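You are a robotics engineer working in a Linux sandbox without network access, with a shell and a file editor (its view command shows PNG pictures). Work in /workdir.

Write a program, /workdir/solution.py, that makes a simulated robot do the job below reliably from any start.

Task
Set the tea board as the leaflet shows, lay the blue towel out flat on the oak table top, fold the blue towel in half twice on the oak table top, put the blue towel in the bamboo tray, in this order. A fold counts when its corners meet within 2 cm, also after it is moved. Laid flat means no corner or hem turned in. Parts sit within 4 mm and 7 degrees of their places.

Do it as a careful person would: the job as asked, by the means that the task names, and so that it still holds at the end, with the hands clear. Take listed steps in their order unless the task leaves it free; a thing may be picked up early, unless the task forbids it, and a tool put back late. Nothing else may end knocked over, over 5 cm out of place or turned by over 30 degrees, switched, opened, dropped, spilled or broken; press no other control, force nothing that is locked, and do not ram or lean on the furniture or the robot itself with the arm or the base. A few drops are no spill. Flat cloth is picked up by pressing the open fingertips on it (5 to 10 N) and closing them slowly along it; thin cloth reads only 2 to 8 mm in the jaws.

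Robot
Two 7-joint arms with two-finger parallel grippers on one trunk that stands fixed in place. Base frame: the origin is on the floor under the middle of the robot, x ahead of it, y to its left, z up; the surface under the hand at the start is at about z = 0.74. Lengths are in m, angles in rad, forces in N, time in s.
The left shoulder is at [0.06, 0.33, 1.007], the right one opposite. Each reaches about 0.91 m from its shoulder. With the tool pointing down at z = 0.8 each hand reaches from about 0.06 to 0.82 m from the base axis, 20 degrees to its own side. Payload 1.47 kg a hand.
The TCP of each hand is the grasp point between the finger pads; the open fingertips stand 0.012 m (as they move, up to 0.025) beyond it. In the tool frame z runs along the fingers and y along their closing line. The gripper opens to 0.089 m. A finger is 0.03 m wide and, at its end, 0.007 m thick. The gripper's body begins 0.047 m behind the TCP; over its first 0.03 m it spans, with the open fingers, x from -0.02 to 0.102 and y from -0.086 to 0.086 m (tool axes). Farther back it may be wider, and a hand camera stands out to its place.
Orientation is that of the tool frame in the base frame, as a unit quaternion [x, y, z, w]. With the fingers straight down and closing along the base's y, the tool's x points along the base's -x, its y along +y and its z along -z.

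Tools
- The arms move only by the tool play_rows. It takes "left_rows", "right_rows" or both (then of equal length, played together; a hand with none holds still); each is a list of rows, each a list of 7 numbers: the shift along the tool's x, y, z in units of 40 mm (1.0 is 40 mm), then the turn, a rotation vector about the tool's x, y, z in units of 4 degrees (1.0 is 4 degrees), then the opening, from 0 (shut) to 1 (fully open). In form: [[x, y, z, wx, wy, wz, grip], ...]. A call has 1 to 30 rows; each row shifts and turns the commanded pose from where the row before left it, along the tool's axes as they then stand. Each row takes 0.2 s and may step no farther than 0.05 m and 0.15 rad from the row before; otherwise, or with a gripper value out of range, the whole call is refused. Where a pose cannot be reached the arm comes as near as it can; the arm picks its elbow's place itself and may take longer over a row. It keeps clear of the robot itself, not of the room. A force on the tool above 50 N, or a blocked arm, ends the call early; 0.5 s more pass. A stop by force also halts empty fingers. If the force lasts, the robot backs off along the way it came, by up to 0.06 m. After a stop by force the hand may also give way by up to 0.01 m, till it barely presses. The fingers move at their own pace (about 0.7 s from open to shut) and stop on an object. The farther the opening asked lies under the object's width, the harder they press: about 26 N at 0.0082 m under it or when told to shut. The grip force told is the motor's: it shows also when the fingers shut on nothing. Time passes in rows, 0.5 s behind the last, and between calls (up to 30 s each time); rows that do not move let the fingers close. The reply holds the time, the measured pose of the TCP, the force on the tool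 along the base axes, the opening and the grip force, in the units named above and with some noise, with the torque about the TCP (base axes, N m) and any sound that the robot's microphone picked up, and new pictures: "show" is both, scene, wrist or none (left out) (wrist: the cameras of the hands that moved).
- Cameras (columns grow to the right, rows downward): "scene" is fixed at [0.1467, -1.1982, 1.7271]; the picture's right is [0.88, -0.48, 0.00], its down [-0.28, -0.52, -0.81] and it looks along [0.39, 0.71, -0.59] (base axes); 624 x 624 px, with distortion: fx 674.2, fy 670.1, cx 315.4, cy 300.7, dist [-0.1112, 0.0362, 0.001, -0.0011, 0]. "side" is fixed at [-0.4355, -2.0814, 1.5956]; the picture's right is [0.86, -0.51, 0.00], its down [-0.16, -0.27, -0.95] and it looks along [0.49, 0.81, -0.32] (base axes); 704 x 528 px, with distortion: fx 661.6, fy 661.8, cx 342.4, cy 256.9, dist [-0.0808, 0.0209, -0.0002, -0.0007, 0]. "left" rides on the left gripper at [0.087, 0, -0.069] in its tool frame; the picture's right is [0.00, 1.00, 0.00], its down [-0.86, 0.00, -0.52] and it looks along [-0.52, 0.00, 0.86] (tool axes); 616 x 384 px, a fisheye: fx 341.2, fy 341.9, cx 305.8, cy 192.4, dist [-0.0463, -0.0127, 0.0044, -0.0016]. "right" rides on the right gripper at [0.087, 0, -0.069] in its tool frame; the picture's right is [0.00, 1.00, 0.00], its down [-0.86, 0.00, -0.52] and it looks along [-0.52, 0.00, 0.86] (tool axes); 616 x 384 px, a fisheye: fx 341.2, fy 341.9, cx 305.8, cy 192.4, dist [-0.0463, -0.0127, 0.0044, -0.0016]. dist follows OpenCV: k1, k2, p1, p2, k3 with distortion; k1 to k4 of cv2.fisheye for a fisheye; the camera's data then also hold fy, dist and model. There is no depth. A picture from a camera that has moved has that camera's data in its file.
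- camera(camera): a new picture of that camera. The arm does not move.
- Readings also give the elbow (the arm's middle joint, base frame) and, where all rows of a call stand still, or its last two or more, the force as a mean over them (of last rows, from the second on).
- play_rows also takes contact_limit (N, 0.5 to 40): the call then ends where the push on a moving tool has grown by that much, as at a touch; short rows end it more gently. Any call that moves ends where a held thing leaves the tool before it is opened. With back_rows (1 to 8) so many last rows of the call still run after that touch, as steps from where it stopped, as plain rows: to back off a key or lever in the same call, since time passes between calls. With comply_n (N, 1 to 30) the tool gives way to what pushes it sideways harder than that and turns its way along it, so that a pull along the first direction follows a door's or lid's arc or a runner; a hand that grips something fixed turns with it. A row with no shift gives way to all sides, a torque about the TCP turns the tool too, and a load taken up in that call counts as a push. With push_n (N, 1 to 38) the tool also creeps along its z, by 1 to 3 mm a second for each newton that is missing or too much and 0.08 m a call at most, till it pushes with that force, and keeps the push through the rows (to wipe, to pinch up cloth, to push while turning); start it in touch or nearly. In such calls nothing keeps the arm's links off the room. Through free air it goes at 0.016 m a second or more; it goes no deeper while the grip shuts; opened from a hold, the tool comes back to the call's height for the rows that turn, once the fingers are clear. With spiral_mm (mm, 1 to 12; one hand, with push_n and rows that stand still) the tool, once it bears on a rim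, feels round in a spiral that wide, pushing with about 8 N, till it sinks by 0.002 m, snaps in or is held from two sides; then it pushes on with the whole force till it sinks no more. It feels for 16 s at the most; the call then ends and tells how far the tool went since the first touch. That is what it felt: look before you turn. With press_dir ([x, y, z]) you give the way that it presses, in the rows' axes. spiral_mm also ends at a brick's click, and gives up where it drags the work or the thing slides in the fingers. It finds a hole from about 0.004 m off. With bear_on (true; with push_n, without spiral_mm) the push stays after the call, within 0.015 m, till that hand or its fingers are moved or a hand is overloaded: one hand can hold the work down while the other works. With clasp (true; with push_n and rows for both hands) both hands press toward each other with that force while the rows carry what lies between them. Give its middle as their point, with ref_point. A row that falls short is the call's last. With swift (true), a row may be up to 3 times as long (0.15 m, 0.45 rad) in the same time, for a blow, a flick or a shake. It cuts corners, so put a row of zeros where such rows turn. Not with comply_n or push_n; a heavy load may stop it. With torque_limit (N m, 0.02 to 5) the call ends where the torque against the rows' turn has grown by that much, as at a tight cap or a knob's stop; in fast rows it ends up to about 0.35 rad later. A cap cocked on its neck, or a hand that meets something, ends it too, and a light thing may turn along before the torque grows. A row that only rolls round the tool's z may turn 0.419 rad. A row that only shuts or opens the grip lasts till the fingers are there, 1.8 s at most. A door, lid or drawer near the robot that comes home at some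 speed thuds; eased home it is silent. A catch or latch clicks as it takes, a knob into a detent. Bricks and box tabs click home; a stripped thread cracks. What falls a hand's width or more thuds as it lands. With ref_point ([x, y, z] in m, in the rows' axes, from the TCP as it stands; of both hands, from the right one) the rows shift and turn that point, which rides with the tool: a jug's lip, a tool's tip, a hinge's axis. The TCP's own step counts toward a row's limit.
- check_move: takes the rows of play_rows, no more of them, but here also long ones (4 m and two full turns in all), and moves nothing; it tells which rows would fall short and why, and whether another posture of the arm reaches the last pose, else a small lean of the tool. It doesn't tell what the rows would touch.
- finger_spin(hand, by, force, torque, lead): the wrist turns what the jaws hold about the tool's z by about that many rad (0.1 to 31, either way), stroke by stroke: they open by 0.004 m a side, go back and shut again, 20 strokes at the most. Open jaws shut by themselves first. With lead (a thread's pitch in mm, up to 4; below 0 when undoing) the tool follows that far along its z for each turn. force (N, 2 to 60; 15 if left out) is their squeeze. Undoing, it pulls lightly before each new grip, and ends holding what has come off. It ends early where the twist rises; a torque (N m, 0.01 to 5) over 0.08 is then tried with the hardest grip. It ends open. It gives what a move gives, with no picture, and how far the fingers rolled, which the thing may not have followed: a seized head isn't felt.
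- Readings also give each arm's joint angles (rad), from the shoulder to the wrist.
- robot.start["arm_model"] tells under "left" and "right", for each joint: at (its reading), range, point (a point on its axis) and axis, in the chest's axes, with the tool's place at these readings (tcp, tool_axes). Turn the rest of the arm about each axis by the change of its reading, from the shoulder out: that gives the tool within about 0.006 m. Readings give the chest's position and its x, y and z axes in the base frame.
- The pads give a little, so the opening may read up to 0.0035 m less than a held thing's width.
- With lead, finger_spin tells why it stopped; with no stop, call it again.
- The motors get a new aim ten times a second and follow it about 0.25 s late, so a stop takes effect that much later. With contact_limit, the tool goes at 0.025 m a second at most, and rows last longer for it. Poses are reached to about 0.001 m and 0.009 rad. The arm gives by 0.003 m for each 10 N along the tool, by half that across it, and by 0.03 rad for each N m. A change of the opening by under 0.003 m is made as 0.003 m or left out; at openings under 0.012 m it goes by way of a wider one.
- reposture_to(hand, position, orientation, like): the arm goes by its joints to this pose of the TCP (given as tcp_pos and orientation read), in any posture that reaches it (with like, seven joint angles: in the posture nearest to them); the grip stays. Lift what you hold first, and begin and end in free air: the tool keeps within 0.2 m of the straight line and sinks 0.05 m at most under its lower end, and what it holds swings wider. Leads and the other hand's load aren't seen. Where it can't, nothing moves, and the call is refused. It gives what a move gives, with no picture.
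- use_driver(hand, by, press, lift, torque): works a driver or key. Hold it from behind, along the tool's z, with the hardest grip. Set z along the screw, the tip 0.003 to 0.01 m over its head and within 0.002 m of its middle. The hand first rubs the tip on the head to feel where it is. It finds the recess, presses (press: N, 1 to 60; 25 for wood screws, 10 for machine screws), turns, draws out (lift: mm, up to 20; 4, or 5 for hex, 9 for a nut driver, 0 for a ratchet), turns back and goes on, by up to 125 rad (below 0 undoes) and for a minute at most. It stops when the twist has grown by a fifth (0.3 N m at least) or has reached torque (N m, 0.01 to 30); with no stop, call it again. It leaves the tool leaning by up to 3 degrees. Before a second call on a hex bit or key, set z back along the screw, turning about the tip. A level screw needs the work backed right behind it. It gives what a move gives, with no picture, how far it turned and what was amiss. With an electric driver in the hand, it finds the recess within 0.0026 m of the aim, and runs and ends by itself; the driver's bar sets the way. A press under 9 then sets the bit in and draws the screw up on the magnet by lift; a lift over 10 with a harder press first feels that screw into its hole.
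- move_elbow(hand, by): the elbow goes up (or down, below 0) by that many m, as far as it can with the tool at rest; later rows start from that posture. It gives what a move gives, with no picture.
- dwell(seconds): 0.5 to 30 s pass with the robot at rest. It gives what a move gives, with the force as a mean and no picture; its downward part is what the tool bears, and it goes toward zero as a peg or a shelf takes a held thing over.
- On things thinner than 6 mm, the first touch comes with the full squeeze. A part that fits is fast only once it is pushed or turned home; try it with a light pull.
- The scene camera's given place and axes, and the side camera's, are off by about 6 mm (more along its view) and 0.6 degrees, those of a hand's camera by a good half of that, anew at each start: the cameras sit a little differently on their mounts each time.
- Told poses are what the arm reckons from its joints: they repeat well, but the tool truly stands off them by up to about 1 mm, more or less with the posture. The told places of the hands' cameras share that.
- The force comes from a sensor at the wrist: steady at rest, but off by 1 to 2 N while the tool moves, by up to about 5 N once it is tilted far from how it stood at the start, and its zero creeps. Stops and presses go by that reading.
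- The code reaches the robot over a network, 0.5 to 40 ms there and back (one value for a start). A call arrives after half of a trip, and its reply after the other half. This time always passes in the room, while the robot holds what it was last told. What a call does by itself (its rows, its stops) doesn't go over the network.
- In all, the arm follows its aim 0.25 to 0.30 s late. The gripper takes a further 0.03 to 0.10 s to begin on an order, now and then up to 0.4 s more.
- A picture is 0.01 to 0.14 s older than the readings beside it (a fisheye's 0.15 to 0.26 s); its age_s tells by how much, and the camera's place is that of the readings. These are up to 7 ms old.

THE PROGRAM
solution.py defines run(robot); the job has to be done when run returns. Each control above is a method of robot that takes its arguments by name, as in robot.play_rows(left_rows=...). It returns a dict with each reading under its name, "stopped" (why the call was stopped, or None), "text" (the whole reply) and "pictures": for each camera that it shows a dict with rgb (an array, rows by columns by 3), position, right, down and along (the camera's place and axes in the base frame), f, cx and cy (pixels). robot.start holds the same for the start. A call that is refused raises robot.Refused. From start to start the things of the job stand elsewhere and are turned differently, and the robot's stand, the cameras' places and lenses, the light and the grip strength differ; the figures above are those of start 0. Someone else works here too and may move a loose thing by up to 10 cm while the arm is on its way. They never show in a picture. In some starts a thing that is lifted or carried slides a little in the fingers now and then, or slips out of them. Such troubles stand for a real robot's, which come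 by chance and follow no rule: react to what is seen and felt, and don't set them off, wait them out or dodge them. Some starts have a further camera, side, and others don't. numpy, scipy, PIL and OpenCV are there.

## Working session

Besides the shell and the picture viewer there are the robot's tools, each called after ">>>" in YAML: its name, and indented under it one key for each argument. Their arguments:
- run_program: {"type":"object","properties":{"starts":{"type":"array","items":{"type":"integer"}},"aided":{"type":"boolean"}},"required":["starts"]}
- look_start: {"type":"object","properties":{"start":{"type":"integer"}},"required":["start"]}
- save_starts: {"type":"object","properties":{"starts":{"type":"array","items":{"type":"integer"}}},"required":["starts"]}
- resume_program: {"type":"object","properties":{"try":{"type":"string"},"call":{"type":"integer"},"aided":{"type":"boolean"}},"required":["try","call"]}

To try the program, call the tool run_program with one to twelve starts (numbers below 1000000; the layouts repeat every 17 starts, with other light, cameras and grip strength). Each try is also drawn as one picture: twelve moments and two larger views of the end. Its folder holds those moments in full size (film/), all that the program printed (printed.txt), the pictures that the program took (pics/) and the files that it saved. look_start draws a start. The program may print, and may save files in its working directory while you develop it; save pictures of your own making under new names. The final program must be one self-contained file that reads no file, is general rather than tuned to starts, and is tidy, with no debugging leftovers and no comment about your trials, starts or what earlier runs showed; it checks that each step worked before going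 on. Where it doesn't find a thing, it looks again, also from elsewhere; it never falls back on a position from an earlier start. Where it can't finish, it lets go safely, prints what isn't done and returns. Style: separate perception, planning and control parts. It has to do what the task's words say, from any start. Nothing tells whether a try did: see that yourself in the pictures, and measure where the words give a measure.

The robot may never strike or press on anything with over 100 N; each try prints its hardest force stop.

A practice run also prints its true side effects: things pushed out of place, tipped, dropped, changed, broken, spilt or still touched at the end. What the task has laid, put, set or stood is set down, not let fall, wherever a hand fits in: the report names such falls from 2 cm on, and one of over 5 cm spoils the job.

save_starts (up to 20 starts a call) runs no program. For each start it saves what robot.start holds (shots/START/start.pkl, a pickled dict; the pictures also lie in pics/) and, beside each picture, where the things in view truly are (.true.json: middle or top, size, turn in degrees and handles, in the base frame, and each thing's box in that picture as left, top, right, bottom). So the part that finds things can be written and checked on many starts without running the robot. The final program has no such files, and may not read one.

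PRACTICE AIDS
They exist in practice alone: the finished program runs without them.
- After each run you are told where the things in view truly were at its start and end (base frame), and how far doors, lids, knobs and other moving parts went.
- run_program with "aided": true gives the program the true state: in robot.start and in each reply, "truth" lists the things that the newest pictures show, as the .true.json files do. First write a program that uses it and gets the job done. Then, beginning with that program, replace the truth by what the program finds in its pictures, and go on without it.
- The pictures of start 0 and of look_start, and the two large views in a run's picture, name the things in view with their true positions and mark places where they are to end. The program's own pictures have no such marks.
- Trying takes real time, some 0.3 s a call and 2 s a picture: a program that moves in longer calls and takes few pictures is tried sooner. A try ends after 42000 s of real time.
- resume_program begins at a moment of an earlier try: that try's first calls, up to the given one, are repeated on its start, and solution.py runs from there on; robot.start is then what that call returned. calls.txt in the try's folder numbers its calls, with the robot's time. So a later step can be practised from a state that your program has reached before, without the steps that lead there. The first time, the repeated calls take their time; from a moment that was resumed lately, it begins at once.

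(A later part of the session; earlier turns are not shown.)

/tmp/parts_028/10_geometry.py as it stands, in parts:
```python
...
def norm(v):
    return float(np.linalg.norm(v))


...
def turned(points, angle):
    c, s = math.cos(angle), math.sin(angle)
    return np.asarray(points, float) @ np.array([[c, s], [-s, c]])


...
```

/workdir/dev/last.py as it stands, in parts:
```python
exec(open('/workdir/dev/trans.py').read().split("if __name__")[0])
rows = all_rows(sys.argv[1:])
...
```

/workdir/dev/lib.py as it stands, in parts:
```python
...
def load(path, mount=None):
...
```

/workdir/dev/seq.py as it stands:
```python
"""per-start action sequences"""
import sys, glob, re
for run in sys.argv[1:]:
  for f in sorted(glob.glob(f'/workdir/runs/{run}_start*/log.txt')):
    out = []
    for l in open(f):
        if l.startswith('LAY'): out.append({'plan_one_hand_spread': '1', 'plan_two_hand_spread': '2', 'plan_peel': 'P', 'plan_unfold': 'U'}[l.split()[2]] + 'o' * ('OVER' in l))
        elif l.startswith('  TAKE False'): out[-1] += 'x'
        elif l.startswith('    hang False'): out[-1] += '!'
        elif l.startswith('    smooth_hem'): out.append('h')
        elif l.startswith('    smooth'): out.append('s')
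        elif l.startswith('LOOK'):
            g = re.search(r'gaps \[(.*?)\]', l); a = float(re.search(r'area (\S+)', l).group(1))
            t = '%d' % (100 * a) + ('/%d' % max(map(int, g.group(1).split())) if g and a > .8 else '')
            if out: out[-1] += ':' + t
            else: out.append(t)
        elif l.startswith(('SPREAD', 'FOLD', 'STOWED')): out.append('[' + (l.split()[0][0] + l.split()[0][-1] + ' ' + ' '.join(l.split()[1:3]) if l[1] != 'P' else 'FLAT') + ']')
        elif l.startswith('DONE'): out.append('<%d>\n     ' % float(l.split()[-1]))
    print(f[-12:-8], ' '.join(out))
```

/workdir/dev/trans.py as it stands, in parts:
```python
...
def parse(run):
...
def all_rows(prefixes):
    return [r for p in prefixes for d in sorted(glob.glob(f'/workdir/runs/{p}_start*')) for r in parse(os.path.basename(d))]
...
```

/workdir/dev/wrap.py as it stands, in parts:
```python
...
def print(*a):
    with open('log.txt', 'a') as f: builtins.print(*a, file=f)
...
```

```bash
cd /workdir; python3 dev/seq.py 047; python3 dev/seq.py 045 2>/dev/null | cut -c1-900
```

```text
2256 26 2:72 2:94/5 h:97/6 2:97/8 h:100/8 2:98/8 2:99/7 [FLAT]:53 [F1 True 7.3]:26 [F2 True 13.9]:26 [SD True 11.5] <3514>
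     :26 U:28:28 2:87/31 2:100/8 s:101/5 [FLAT]:53 [F1 True 9.0]:26 [F2 True 13.5]:25 [SD True 10.1] <5900>
     
2274 30 2:87/7 2:86/8 2:92/7 2:98/12 h:100/13 s:100/11 2o:99/14 s:98/12 2:101/9 2:98/7 2:99/11 2o:96/7 2:100/14 h:102/15 2:96/9 2:99/10 h:101/17 2o!:53 1
2292 30 2:90/26 2:99/6 [FLAT]:51 [F1 True 32.0]:25 [F2 True 18.1]:25:26 [SD True 28.1] <2750>
     :26 U:51:51 2:83/13 2:99/5 2:99/4 [FLAT]:97/6x:52 [F1 True 30.2]:26 [F2 True 32.0]:26:26:26 [SD False 46.5] U
2310 26 2:92/31 2:98/7 2:101/7 [FLAT]:52 [F1 True 5.1]:26 [F2 True 24.4]:25 [SD True 13.6] <2841>
     :25 U:56:56 2:81 2:97/12 2:93/12x 2:98/13 h:99/25 s:96/20 2o!:60 1
2328 22 2:64 2:99/7 [FLAT]:52 [F1 True 7.5]:26 [F2 True 14.0]:26 [SD True 8.3] <2571>
     :26 U:52:52 2:71 2:97/20 2:97/6 h:99/5 [FLAT]:52 [F1 True 2.4]:26 [F2 True 16.2]:25 [SD True 6.7] <5680>
     
2346 28 2:76 2:97/7 [FLAT]:96/7x:52 [F1 True 11.4]:26 [F2 True 23.2]:26 [SD True 12.7] <2921>
     :26 U:38:38 2:44 2:47 2:95/31 s:96/31 s:98/28 2
2364 27 2:85/30 2:97/14 h:98/16 s:99/7 [FLAT]:94/9x:91/13x [F1 False 277.1] U:44 2:65 2:92/36 2:92/36 2o:94/17 h:97/13 h:95/14 s:98/16 s:95/12 2:95/10 h:98/12 s:99/13 s:100/14 2!:98/13 h:98/15 s:99/15 s:97/11 2
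2382 28 2:89/45 2:98/14 s:99/13 2:99/14 h:101/14 s:101/13 2:99/14 s:100/13 2o:97/17 h:97/16 h:98/16 s:98/9 h:97/9 h:96/13 s:97/8 2:97/18 h:98/17 h:99/20 2o:100/16 s:100/12 2:98/12 h:100/13 s:101/12 2:97/12 h:98/12 h
2400 24 2:45 2:64 2:96/7 h:96/5 h:95/5 h:96/14 h:96/8 h:96/7 h:97/16 2:98/9 s:100/9 s:100/4 [FLAT]:53 [F1 True 14.8]:26 [F2 True 17.2]:26 [SD True 10.7] <4673>
     
2419 33 2:92/22 2!:50 2:52 1:64 2:73 2:94/15 h:95/12 h:95/12 s:97/6 2:99/8 s:99/4 [FLAT]:51 [F1 True 11.6]:26 [F2 True 14.5]:26 [SD True 12.8] <4858>
     
2438 22 2:32 2:44 2:99/7 2:99/7 [FLAT]:52 [F1 True 10.1]:26 [F2 True 23.7]:25 [SD True 13.2] <3555>
     :26 U:49:48 2:86/37 2:96/22 h:98/19 2o:98/6 2
2457 27 2:50 2:98/9 s:100/3 [FLAT]:52 [F1 True 7.1]:31 [F2 False 155.5] U:42 2:43 2:67 2:98/2 [FLAT]:94/6x [F1 False 279.1] U:45 2:54 2:97/13 s:96/13 h
```

```bash
cd /workdir; cat dev/trans.py | head -60; python3 - <<'E'
import json,glob
f=sorted(glob.glob('runs/047_start2382/pics/*.meta'))[-1]
m=json.load(open(f)); print([t for t in m['truth'] if 'towel' in t['name']])
E
```

```text
exec(open('/workdir/dev/lib.py').read())
import re, os
def parse(run):
    rows, cur = [], None
    for l in open(f'/workdir/runs/{run}/log.txt'):
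        if l.startswith('LOOK') and '[[' in l:
            C = np.array(eval(l[l.index('[['):])); area = float(l.split('area ')[1].split()[0]); call = int(l.split()[2]); real = int(l.split()[6])
            op = float(l.split('| open ')[1].split()[0])
            new = dict(run=run, call=call, area=area, open=op, C=C, real=real, flat='flat 1' in l, isopen='open 1 flat' in l, line=l, ev=[], holds=None, fold=False, lay=False)
            if cur: cur['next'] = new; rows.append(cur)
            cur = new
        elif cur is not None:
            if l.startswith('  TAKE'): cur['ok'] = l.split()[1] == 'True'; cur['holds'] = eval(l[l.index('{'):l.rindex('}') + 1]); cur['turn'] = float(l.split()[3])
            elif l.startswith('LAY'): cur['lay'] = True
            elif l.startswith('SPREAD'): cur['fold'] = True
            elif l.startswith('    '): cur['ev'].append(l.strip())
    return rows
def all_rows(prefixes):
    return [r for p in prefixes for d in sorted(glob.glob(f'/workdir/runs/{p}_start*')) for r in parse(os.path.basename(d))]
def kind(r):
    C = r['C'][:, :2]; H = [np.array(h[0]) for h in r['holds'].values()]
    near = [[i for i in range(4) if norm(C[i] - h) < 0.05] for h in H]
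    if len(H) == 1: return '1:' + ('c' if len(near[0]) == 1 else 'cc' if near[0] else '-')
    if any(len(n) > 1 for n in near): return '2:multi'
    if all(near): return '2:adj' if (near[0][0] - near[1][0]) % 2 else '2:diag'
    return '2:one' if any(near) else '2:none'
if __name__ == '__main__':
    R = [r for r in all_rows(sys.argv[1:]) if r['lay'] and not r['fold'] and r['holds'] and r.get('ok') and any(e.startswith('hang') for e in r['ev'])]
    bins = (0, .3, .55, .8, .92, 2)
    for lo, hi in zip(bins, bins[1:]):
        print('area', lo, hi)
        G = {}
        for r in R:
            if lo <= r['area'] < hi: G.setdefault(kind(r), []).append(r)
        for k, g in sorted(G.items()):
            lost = [not any(e.startswith('lay_down True') for e in r['ev']) for r in g]
            print('  %-8s n %2d lost %d flat %d' % (k, len(g), sum(lost), sum(r['next']['flat'] for r in g)), ' '.join('%d%s' % (100 * r['next']['area'], '!' * l) for r, l in sorted(zip(g, lost), key=lambda x: x[0]['next']['area'])))
[{'name': 'blue towel', 'centre': [0.348, 0.01, 0.742], 'corners': [[0.202, -0.131, 0.741], [0.488, -0.141, 0.741], [0.487, 0.152, 0.741], [0.209, 0.161, 0.741]], 'top_z': 0.753, 'own_corners': [[0.488, -0.141, 0.741], [0.202, -0.131, 0.741], [0.209, 0.161, 0.741], [0.486, 0.138, 0.741]], 'lies_open': 0.96}]
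```

```bash
cd /workdir; cat > dev/ears.py <<'E'
"""corner-level transitions of nearly open towels"""
exec(open('/workdir/dev/trans.py').read().split("if __name__")[0])
S = 0.295
def lacks(C):
    P = C[:, :2]; out = []
    for i in range(4):
        a, b, o = P[(i + 1) % 4], P[(i - 1) % 4], P[(i + 2) % 4]
        out.append((1000 * (S - norm(P[i] - a)), 1000 * (S - norm(P[i] - b)), 1000 * (S * 2 ** .5 - norm(P[i] - o))))
    return np.array(out)
def ear(C, i):
    l = lacks(C)[i]
    return l[0] > 8 and l[1] > 8 and 13 < l[2] < 30 and max(l[:2]) < 23
def face(C):
    return int(np.sign(np.cross(C[1, :2] - C[0, :2], C[2, :2] - C[1, :2])))
if __name__ == '__main__':
    R = all_rows(sys.argv[1:]); G = {}
    for r in R:
        n = r['next']
        if r['open'] < .9 or r['fold']: continue
        for i in range(4):
            if not ear(r['C'], i): continue
            act = None; c = r['C'][i, :2]
            for e in r['ev']:
                if e.startswith(('smooth None', 'smooth_hem None')):
                    h = eval(e[e.index('{'):e.index('}') + 1]); p = np.array(list(h.values())[0][0]); d = norm(p - c)
                    act = e.split()[0] + (' near' if d < .075 else ' far')
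            if r['holds'] and r.get('ok') and any(e.startswith('hang') for e in r['ev']):
                held = min(norm(np.array(h[0]) - c) for h in r['holds'].values()) < .05
                act = 'lay%d %s %s' % (len(r['holds']), 'held' if held else 'trail', 'over' if face(n['C']) != face(r['C']) else 'same')
            if act is None or n['open'] < .85: continue
            l = lacks(n['C'])[i]
            res = 'EAR' if ear(n['C'], i) else 'ok' if l[2] < 10 and n['C'][i, 2] < .749 else 'ok?' if min(l[:2]) < 6 else 'other'
            G.setdefault((act, 'flat' if r['C'][i, 2] < .7445 else 'up'), []).append((res, '%s/%d:c%d f%d z%d>%d' % (r['run'][:3] + r['run'][9:], r['call'], i, face(r['C']), 1000 * r['C'][i, 2] - 740 + .5, 1000 * n['C'][i, 2] - 740 + .5)))
    for k, g in sorted(G.items()):
        print(k, len(g), {x: sum(a == x for a, _ in g) for x in ('EAR', 'ok', 'ok?', 'other')})
        if '-v' in sys.argv:
            for x in ('EAR', 'ok', 'ok?', 'other'): print('     ', x, ' '.join(b for a, b in g if a == x)[:700])
E
python3 dev/ears.py 030 032 033 038 039 045 047 2>&1 | grep -v Deprec | head -60; ls runs | cut -c1-3 | uniq -c | tail -22 | tr '\n' ' '
```

```text
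  return int(np.sign(np.cross(C[1, :2] - C[0, :2], C[2, :2] - C[1, :2])))
('lay2 held over', 'flat') 2 {'EAR': 1, 'ok': 0, 'ok?': 0, 'other': 1}
('lay2 held same', 'flat') 6 {'EAR': 1, 'ok': 0, 'ok?': 1, 'other': 4}
('lay2 held same', 'up') 2 {'EAR': 1, 'ok': 1, 'ok?': 0, 'other': 0}
('lay2 trail same', 'flat') 16 {'EAR': 6, 'ok': 1, 'ok?': 5, 'other': 4}
('lay2 trail same', 'up') 7 {'EAR': 1, 'ok': 0, 'ok?': 5, 'other': 1}
('smooth far', 'flat') 8 {'EAR': 0, 'ok': 3, 'ok?': 3, 'other': 2}
('smooth far', 'up') 3 {'EAR': 1, 'ok': 1, 'ok?': 0, 'other': 1}
('smooth near', 'flat') 18 {'EAR': 12, 'ok': 2, 'ok?': 2, 'other': 2}
('smooth near', 'up') 6 {'EAR': 0, 'ok': 0, 'ok?': 5, 'other': 1}
('smooth_hem far', 'flat') 16 {'EAR': 9, 'ok': 0, 'ok?': 1, 'other': 6}
('smooth_hem far', 'up') 5 {'EAR': 2, 'ok': 0, 'ok?': 0, 'other': 3}
('smooth_hem near', 'flat') 4 {'EAR': 2, 'ok': 1, 'ok?': 0, 'other': 1}
      1 026       1 027      12 028      12 029      12 030      12 031      12 032      12 033       1 034       1 035       1 036       1 037      12 038      12 039       1 040       1 041       1 042       1 043       1 044      12 045       5 046      12 047 
```

```bash
cd /workdir; cat > dev/earseq.py <<'E'
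exec(open('/workdir/dev/ears.py').read().split("if __name__ == '__main__':\n    R = all_rows(sys.argv[1:]); G")[0])
import warnings; warnings.simplefilter('ignore')
def fit(C):
    P = C[:, :2]; sq = np.array([[0, 0], [1, 0], [1, 1], [0, 1]]) * S - S / 2
    if face(C) < 0: sq = sq * [1, -1]
    w = np.ones(4)
    for _ in range(30):
        pm, qm = w @ P / w.sum(), w @ sq / w.sum(); H = (w[:, None] * (sq - qm)).T @ (P - pm); a = math.atan2(H[0, 1] - H[1, 0], H[0, 0] + H[1, 1])
        I = turned(sq - qm, a) + pm; e = np.linalg.norm(I - P, axis=1); w = 1 / (e + .002) ** 2
    return I, e
for run in sys.argv[1:]:
    print(run)
    for r in parse(run):
        if r['open'] < .85: continue
        C = r['C']; I, e = fit(C); act = ''
        for x in r['ev']:
            if x.startswith(('smooth None', 'smooth_hem None')):
                h = eval(x[x.index('{'):x.index('}') + 1]); p = np.array(list(h.values())[0][0]); d = np.linalg.norm(I - p, axis=1); act = '%s c%d at %.0f' % (x.split()[0], d.argmin(), 1000 * d.min())
        if r['holds']: act = 'take %s ' % r.get('ok') + ' '.join('c%d' % np.linalg.norm(I - np.array(h[0]), axis=1).argmin() for h in r['holds'].values())
        print('%4d %5d f%+d open %.2f' % (r['call'], r['real'], face(C), r['open']), ' | '.join('%2.0f z%2.0f' % (1000 * e[i], 1000 * C[i, 2] - 740) for i in range(4)), r['line'].split('gaps ')[1].split('|')[0] if 'gaps' in r['line'] else '', '->', act)
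E
python3 dev/earseq.py 047_start2382 047_start2274 047_start2364 047_start2400 2>&1
```

```text
047_start2382
 135  1075 f-1 open 0.88 14 z 3 | 97 z 1 | 103 z 3 |  0 z 1 [ 2 41  4 45] rag 28  -> take True c0 c3
 154  1331 f-1 open 0.98  6 z 1 |  4 z 1 |  0 z 1 | 30 z 1 [ 3  4  1 14] rag 10  -> smooth c3 at 47
 161  1401 f-1 open 0.98  5 z 1 |  5 z 1 |  1 z 1 | 28 z 1 [ 2  4  1 13] rag 9  -> take True c1 c2
 179  1674 f-1 open 1.00  3 z 1 |  8 z 1 |  0 z 1 | 31 z 1 [ 5  1 14  3] rag 9  -> smooth_hem c1 at 44
 186  1725 f-1 open 0.99  3 z 1 |  1 z 1 |  1 z 1 | 30 z 1 [ 7  1 14  4] rag 10  -> smooth c3 at 50
 197  1803 f-1 open 0.99  1 z 1 |  3 z 1 |  0 z 1 | 28 z 1 [ 5  1 13  3] rag 9  -> take True c1 c2
 216  2133 f-1 open 0.96  4 z 1 |  2 z 1 |  2 z 1 | 30 z 1 [ 4  2  2 14] rag 10  -> smooth c3 at 51
 227  2230 f-1 open 0.98  5 z 1 |  1 z 1 |  0 z 1 | 29 z 1 [ 4  4  1 13] rag 9  -> take True c1 c2
 247  2704 f+1 open 0.93  1 z11 | 20 z14 | 12 z15 | 32 z13 [17  0  1  5] rag 12  -> smooth_hem c1 at 43
 254  2799 f+1 open 0.96  0 z11 | 29 z19 | 13 z15 | 31 z13 [16  0  4  4] rag 12  -> smooth_hem c1 at 70
 261  2907 f+1 open 0.95 12 z11 | 45 z32 |  0 z15 | 38 z13 [16  0 12  5] rag 12  -> smooth c3 at 56
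 268  3043 f+1 open 0.96 12 z 9 | 24 z24 |  0 z15 | 28 z17 [9 0 3 5] rag 6  -> smooth_hem c1 at 134
 275  3128 f+1 open 0.95 14 z10 | 38 z36 |  0 z15 | 29 z17 [9 1 8 6] rag 6  -> smooth_hem c2 at 133
 282  3209 f+1 open 0.94 14 z10 | 47 z38 |  0 z15 | 28 z17 [ 9  0 13  6] rag 9  -> smooth c3 at 59
 289  3311 f+1 open 0.95 12 z 9 | 35 z37 |  1 z15 | 27 z16 [8 1 8 5] rag 6  -> take True c0 c3
 307  3631 f+1 open 0.94 23 z 9 |  1 z16 |  1 z16 | 51 z19 [18  2  8  5] rag 13  -> smooth_hem c0 at 104
 314  3692 f+1 open 0.95 21 z 9 |  0 z15 |  0 z16 | 50 z19 [17  4  7  4] rag 13  -> smooth_hem c3 at 53
 321  3755 f+1 open 0.96 21 z 9 |  1 z16 |  1 z16 | 45 z16 [20  1  7  4] rag 15  -> take True c1 c2
 339  4124 f-1 open 0.99  0 z 1 |  9 z 8 |  0 z 1 | 24 z 1 [ 5  3 16  1] rag 11  -> smooth c3 at 43
 346  4251 f-1 open 1.00  0 z 1 |  8 z 8 |  0 z 1 | 19 z 1 [ 6  2 12  1] rag 8  -> take True c1 c2
 364  4703 f-1 open 0.97  4 z 1 |  7 z 1 |  1 z 1 | 21 z 1 [ 5  3 12  2] rag 8  -> smooth_hem c1 at 43
 371  4784 f-1 open 0.99  2 z 1 |  2 z 1 |  1 z 1 | 20 z 1 [ 3  2 13  1] rag 9  -> smooth c3 at 47
 378  4863 f-1 open 0.99  3 z 1 |  2 z 1 |  0 z 1 | 21 z 1 [ 5  2 12  2] rag 8  -> take True c1 c2
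 396  5174 f-1 open 0.96  5 z 1 |  5 z 1 |  0 z 1 | 22 z 1 [ 2  2 12  6] rag 9  -> smooth_hem c1 at 106
047_start2274
 155  1257 f-1 open 0.85 48 z14 | 24 z 1 |  0 z 3 |  7 z 1 [5 1 8 3] rag 13  -> take True c2 c3
 173  1486 f-1 open 0.91 11 z12 |  0 z 1 | 16 z 1 | 16 z 1 [2 4 7 6] rag 14  -> take True c1 c0
 193  1844 f-1 open 0.98  9 z 9 |  6 z 1 |  1 z 1 | 19 z 1 [ 4  9  2 12] rag 10  -> smooth_hem c0 at 74
 200  1922 f-1 open 1.00  1 z15 |  4 z 2 |  7 z 1 | 22 z 1 [ 3  6  1 13] rag 9  -> smooth c3 at 46
 207  2000 f-1 open 1.00  3 z16 |  2 z 1 |  6 z 1 | 21 z 1 [ 2  5  1 11] rag 7  -> take True c2 c3
 227  2270 f+1 open 0.98  0 z 1 |  1 z14 | 16 z15 | 28 z13 [ 6  2 14  6] rag 10  -> smooth c3 at 58
 234  2416 f+1 open 0.97  1 z 1 |  1 z14 | 32 z14 | 20 z14 [ 6  3 12  5] rag 8  -> take True c1 c0
 252  2884 f+1 open 0.99 15 z 1 | 15 z12 |  0 z15 | 11 z15 [7 2 9 4] rag 6  -> take True c2 c3
 272  3249 f+1 open 0.97  0 z 1 |  1 z12 | 16 z18 | 17 z18 [5 7 2 7] rag 28  -> take True c1 c0
 290  3559 f+1 open 0.97 20 z 3 | 13 z11 |  0 z17 |  7 z17 [11  1  6  4] rag 8  -> take True c1 c0
 310  3849 f-1 open 0.96  7 z13 | 28 z11 |  1 z 1 |  1 z 1 [6 1 1 7] rag 15  -> take True c2 c3
 328  4145 f-1 open 0.99  0 z13 |  1 z 5 | 10 z 1 | 17 z 1 [ 1  3  4 14] rag 9  -> smooth_hem c2 at 46
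 335  4239 f-1 open 0.99  0 z13 |  0 z 5 |  7 z-6 | 19 z 1 [15  3  4  8] rag 13  -> take True c1 c0
 355  4565 f-1 open 0.94 36 z 1 | 19 z 3 |  0 z 1 |  0 z 1 [9 2 6 1] rag 6  -> take True c2 c3
 373  4883 f-1 open 0.98 20 z11 | 15 z 3 |  0 z 1 |  1 z 1 [10  3  5  1] rag 7  -> smooth_hem c2 at 46
 380  4946 f-1 open 1.00  1 z10 |  2 z 3 |  4 z-2 | 22 z 1 [17  5  1  7] rag 15  -> take True c2 c3
047_start2364
 156  1302 f-1 open 0.96  8 z 3 |  1 z 1 |  5 z 1 | 16 z 3 [ 2  5  2 14] rag 11  -> smooth_hem c0 at 50
 163  1352 f-1 open 0.97 15 z 7 |  8 z 1 |  0 z 1 | 11 z 3 [ 2  5  7 16] rag 13  -> smooth c3 at 49
 170  1417 f-1 open 0.98 12 z 4 |  6 z 1 |  1 z 1 |  0 z 5 [2 3 7 6] rag 7  -> 
 182  1594 f-1 open 0.93 30 z 2 | 15 z 1 |  0 z 1 |  9 z 3 [5 6 6 9] rag 7  -> take False c2 c3
 194  1691 f-1 open 0.91 30 z 1 | 18 z 1 |  0 z 1 | 26 z 3 [ 7  4  9 13] rag 11  -> take True c1
 249  2748 f-1 open 0.90  9 z 2 | 70 z 1 |  1 z 1 | 33 z 1 [ 0 36  6  5] rag 26  -> take True c2 c3
 267  3252 f-1 open 0.91 12 z 1 | 69 z 1 |  0 z 1 | 37 z 1 [ 1 36  6  9] rag 26  -> take True c2 c3
 285  3683 f+1 open 0.91  0 z 1 | 25 z29 | 20 z19 | 43 z15 [ 4 15  1 17] rag 15  -> smooth_hem c3 at 98
 292  3749 f+1 open 0.93  0 z 1 | 28 z29 | 21 z15 | 34 z14 [ 3 13 12 13] rag 13  -> smooth_hem c3 at 36
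 299  3811 f+1 open 0.92  0 z 1 | 28 z29 | 22 z15 | 36 z13 [14  5 14  2] rag 15  -> smooth c1 at 57
 306  3919 f+1 open 0.94  0 z 1 |  1 z14 | 18 z17 | 46 z13 [ 1  9 16  1] rag 15  -> smooth c3 at 61
 315  3995 f+1 open 0.92  1 z 1 |  1 z14 | 32 z15 | 39 z17 [ 1  3 12  1] rag 11  -> take True c1 c0
 333  4383 f+1 open 0.91  1 z 6 |  8 z11 | 11 z17 | 41 z18 [ 1 10  8  4] rag 10  -> smooth_hem c0 at 133
 340  4451 f+1 open 0.94  1 z 5 |  3 z10 | 13 z17 | 40 z18 [ 1 10 12  1] rag 13  -> smooth c2 at 45
 347  4542 f+1 open 0.95  0 z 5 |  4 z10 |  0 z10 | 41 z18 [ 0  1  2 13] rag 13  -> smooth c3 at 54
 356  4632 f+1 open 0.97  1 z 4 |  2 z10 |  2 z 9 | 37 z19 [ 0  1  2 14] rag 13  -> take True c2 c3
 367  4832 f+1 open 0.96  0 z 3 |  2 z11 |  6 z12 | 40 z18 [ 2  1  4 13] rag 13  -> smooth_hem c3 at 44
 374  4903 f+1 open 0.96  5 z 1 |  6 z10 |  2 z12 | 36 z18 [ 1  1  8 15] rag 15  -> smooth c2 at 40
 381  4974 f+1 open 0.96  0 z 2 |  4 z10 |  0 z10 | 38 z18 [ 3  1  5 15] rag 15  -> smooth c3 at 57
047_start2400
 234  2144 f-1 open 0.93 32 z 1 |  5 z 2 |  1 z 1 | 32 z 1 [3 5 7 3] rag 5  -> smooth_hem c0 at 45
 241  2200 f-1 open 0.93  1 z 1 | 30 z 2 | 34 z 1 |  4 z 1 [3 4 5 4] rag 5  -> smooth_hem c3 at 52
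 248  2247 f-1 open 0.93  3 z 1 | 27 z 2 | 22 z 1 |  1 z 1 [3 4 5 3] rag 4  -> smooth_hem c0 at 132
 255  2332 f-1 open 0.95 28 z 1 |  5 z 2 |  1 z 1 | 21 z 1 [ 4  5  1 14] rag 11  -> smooth_hem c0 at 72
 262  2447 f-1 open 0.95 26 z 1 |  8 z 2 |  0 z 1 | 24 z 1 [5 4 1 8] rag 6  -> smooth_hem c0 at 75
 269  2560 f-1 open 0.94  0 z 1 | 30 z 2 | 27 z 1 |  7 z 1 [4 3 2 7] rag 5  -> smooth_hem c3 at 109
 276  2670 f-1 open 0.96 30 z 1 |  6 z 2 |  0 z 1 | 30 z 1 [ 5  4  1 16] rag 12  -> take True c1 c2
 294  3106 f-1 open 0.97  0 z 7 | 14 z 6 |  9 z 1 |  2 z 1 [1 9 1 8] rag 7  -> smooth c1 at 52
 301  3199 f-1 open 0.97  4 z17 |  1 z 7 | 11 z 1 |  4 z 1 [2 3 1 9] rag 7  -> smooth c3 at 48
 308  3293 f-1 open 0.99  5 z15 |  1 z 7 |  3 z 1 |  0 z 1 [1 1 1 4] rag 7  -> take True c1 c3
```

```bash
cd /workdir; ls runs | grep -E '^04[456]'; tail -5 runs/045_start*/log.txt | cut -c1-200 | head -30; python3 - <<'E'
import glob,re
for run in ('038','039','045','047'):
  for f in sorted(glob.glob(f'/workdir/runs/{run}_start*/log.txt')):
    out=[]
    for l in open(f):
        if l.startswith('LAY'): out.append('L')
        elif l.startswith('    smooth_hem'): out.append('h')
        elif l.startswith('    smooth'): out.append('s')
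        elif l.startswith('LOOK'):
            g = re.search(r'gaps \[(.*?)\]', l); a = float(re.search(r'area (\S+)', l).group(1))
            t = ('/%d' % max(map(int, g.group(1).split())) if g and a > .9 else '')
            if out: out[-1] += t
        elif l.startswith('SPREAD'): out.append('[FLAT]')
    print(run,f[-12:-8],' '.join(out))
E
```

```text
044_start1931
045_start2040
045_start2058
045_start2076
045_start2094
045_start2112
045_start2130
045_start2148
045_start2166
045_start2184
045_start2202
045_start2220
045_start2238
046_start0
046_start1
046_start2
046_start4
046_start5
038 1615 L L L/12 s/11 L/7 [FLAT]
038 1633 L L/20 L/7 [FLAT] L L
038 1651 L L L/8 s/6 [FLAT] L L L
038 1669 L L/9 s/5 [FLAT] L L L
038 1688 L L/7 L L/12 s/7 [FLAT]
038 1707 L L L L/8 L/8 s/5 [FLAT] L L L L
038 1725 L L L L L/6 L/6 [FLAT] L L
038 1744 L/16 L/11 h/8 s/6 [FLAT] L L L
038 1762 L L/9 s/7 [FLAT] L L L/9 s/8 h/8 s
038 1781 L L/14 L/6 h/6 [FLAT] L L L/8 h/7 [FLAT]
038 1799 L L/4 [FLAT] L L L
038 1817 L L L L/28 L/33 L/29 L
039 1836 L L/6 [FLAT] L L L L L/2 h/13 s/5 h L/4 [FLAT]
039 1855 L L L/5 h/6 L/9 h/9 s/12 s/8 h/7 h/7 L/4 L/5 [FLAT] L L L L L
039 1874 L L L L L L L L L L L/26 L/21 h/33 h/29 s/28 s
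039 1893 L L L/15 h/8 s/12 s/2 [FLAT] L L L L L L L/6 [FLAT]
039 1912 L L/5 [FLAT] L L L/17 h/15 h/17 h/8 L/7 [FLAT] L L L L L L L
039 1931 L/13 h/12 s/9 L/7 h/16 h/10 h/9 h/11 s/5 L/8 s/4 [FLAT] L L L/5 h/4 [FLAT] L L L/8 h/7 [FLAT] L
039 1950 L L/12 h/9 s/6 L/2 [FLAT] L L L/13 L/20 h/18 L/12 s/6 [FLAT]
039 1969 L L/8 h/7 [FLAT] L L L L/16 h/14 s/11 h/11 h/11 h/5 L/6 L/3 h/10 h/7 [FLAT] L L L
039 1988 L L L L/7 [FLAT] L L L L L/4 [FLAT] L L L
039 1990 
039 2009 L L/9 L/6 h/7 h/7 L/6 L/7 h/10 L/11 s/7 [FLAT] L L L L L
039 2028 L L/21 h/18 s/20 L/14 h/14 s/5 [FLAT] L L L/24 h/26 s L/24 h/25 h/25 h/25 s/25 h/21 L/28 h/33 s/32 s/30 L/29 h/27 h/27 h/27 s/28 s/27 L
045 2040 L L/7 L/5 [FLAT] L L L L L L
045 2058 
045 2076 L L L L L/20 s/19 s/12 L/9 s/7 [FLAT] L L L/8 s/5 [FLAT] L L
045 2094 L L/6 [FLAT] L L L L L L L
045 2112 L L L/5 [FLAT]/8 L L L L/3 [FLAT]
045 2130 L/26 L/11 h/7 [FLAT] L L L L/6 L/5 L/5 [FLAT]
045 2148 L L L L/13 h/13 s/7 L/7 L/6 h/6 [FLAT] L L L L/12 L/19 h
045 2166 L L L/8 L/6 h/5 [FLAT] L L L/16 h/17 s/19 h/24 L/5 h/5 h/7 [FLAT] L L L
045 2184 L L L L L L L L L L L/17 L/5 L
045 2202 L L L/10 s/6 [FLAT] L L L/12 s/4 [FLAT] L L L
045 2220 L/32 h/34 s/36 h/35 h/35 s/26 L/31 s/29 L/25 s/23 L/24 s/23 L/26 s/23 L L L/25 s/11 L L L
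045 2238 L L L L L L L L L L L/14 h/21 s
047 2256 L L/5 h/6 L/8 h/8 L/8 L/7 [FLAT] L L L/8 s/5 [FLAT]
047 2274 L L L/7 L/12 h/13 s/11 L/14 s/12 L/9 L/7 L/11 L/7 L/14 h/15 L/9 L/10 h/17 L L
047 2292 L L/6 [FLAT] L L L/5 L/4 [FLAT]/6 L
047 2310 L/31 L/7 L/7 [FLAT] L L L/12 L/12 L/13 h/25 s/20 L L
047 2328 L L/7 [FLAT] L L L/20 L/6 h/5 [FLAT]
047 2346 L L/7 [FLAT]/7 L L L L/31 s/31 s/28 L
047 2364 L L/14 h/16 s/7 [FLAT]/9/13 L L L/36 L/36 L/17 h/13 h/14 s/16 s/12 L/10 h/12 s/13 s/14 L/13 h/15 s/15 s/11 L
047 2382 L L/14 s/13 L/14 h/14 s/13 L/14 s/13 L/17 h/16 h/16 s/9 h/9 h/13 s/8 L/18 h/17 h/20 L/16 s/12 L/12 h/13 s/12 L/12 h/12 h
047 2400 L L L/7 h/5 h/5 h/14 h/8 h/7 h/16 L/9 s/9 s/4 [FLAT]
047 2419 L/22 L L L L L/15 h/12 h/12 s/6 L/8 s/4 [FLAT]
047 2438 L L L/7 L/7 [FLAT] L L L/22 h/19 L/6 L
047 2457 L L/9 s/3 [FLAT] L L L L/2 [FLAT]/6 L L L/13 s/13 htail: option used in invalid context -- 5
```

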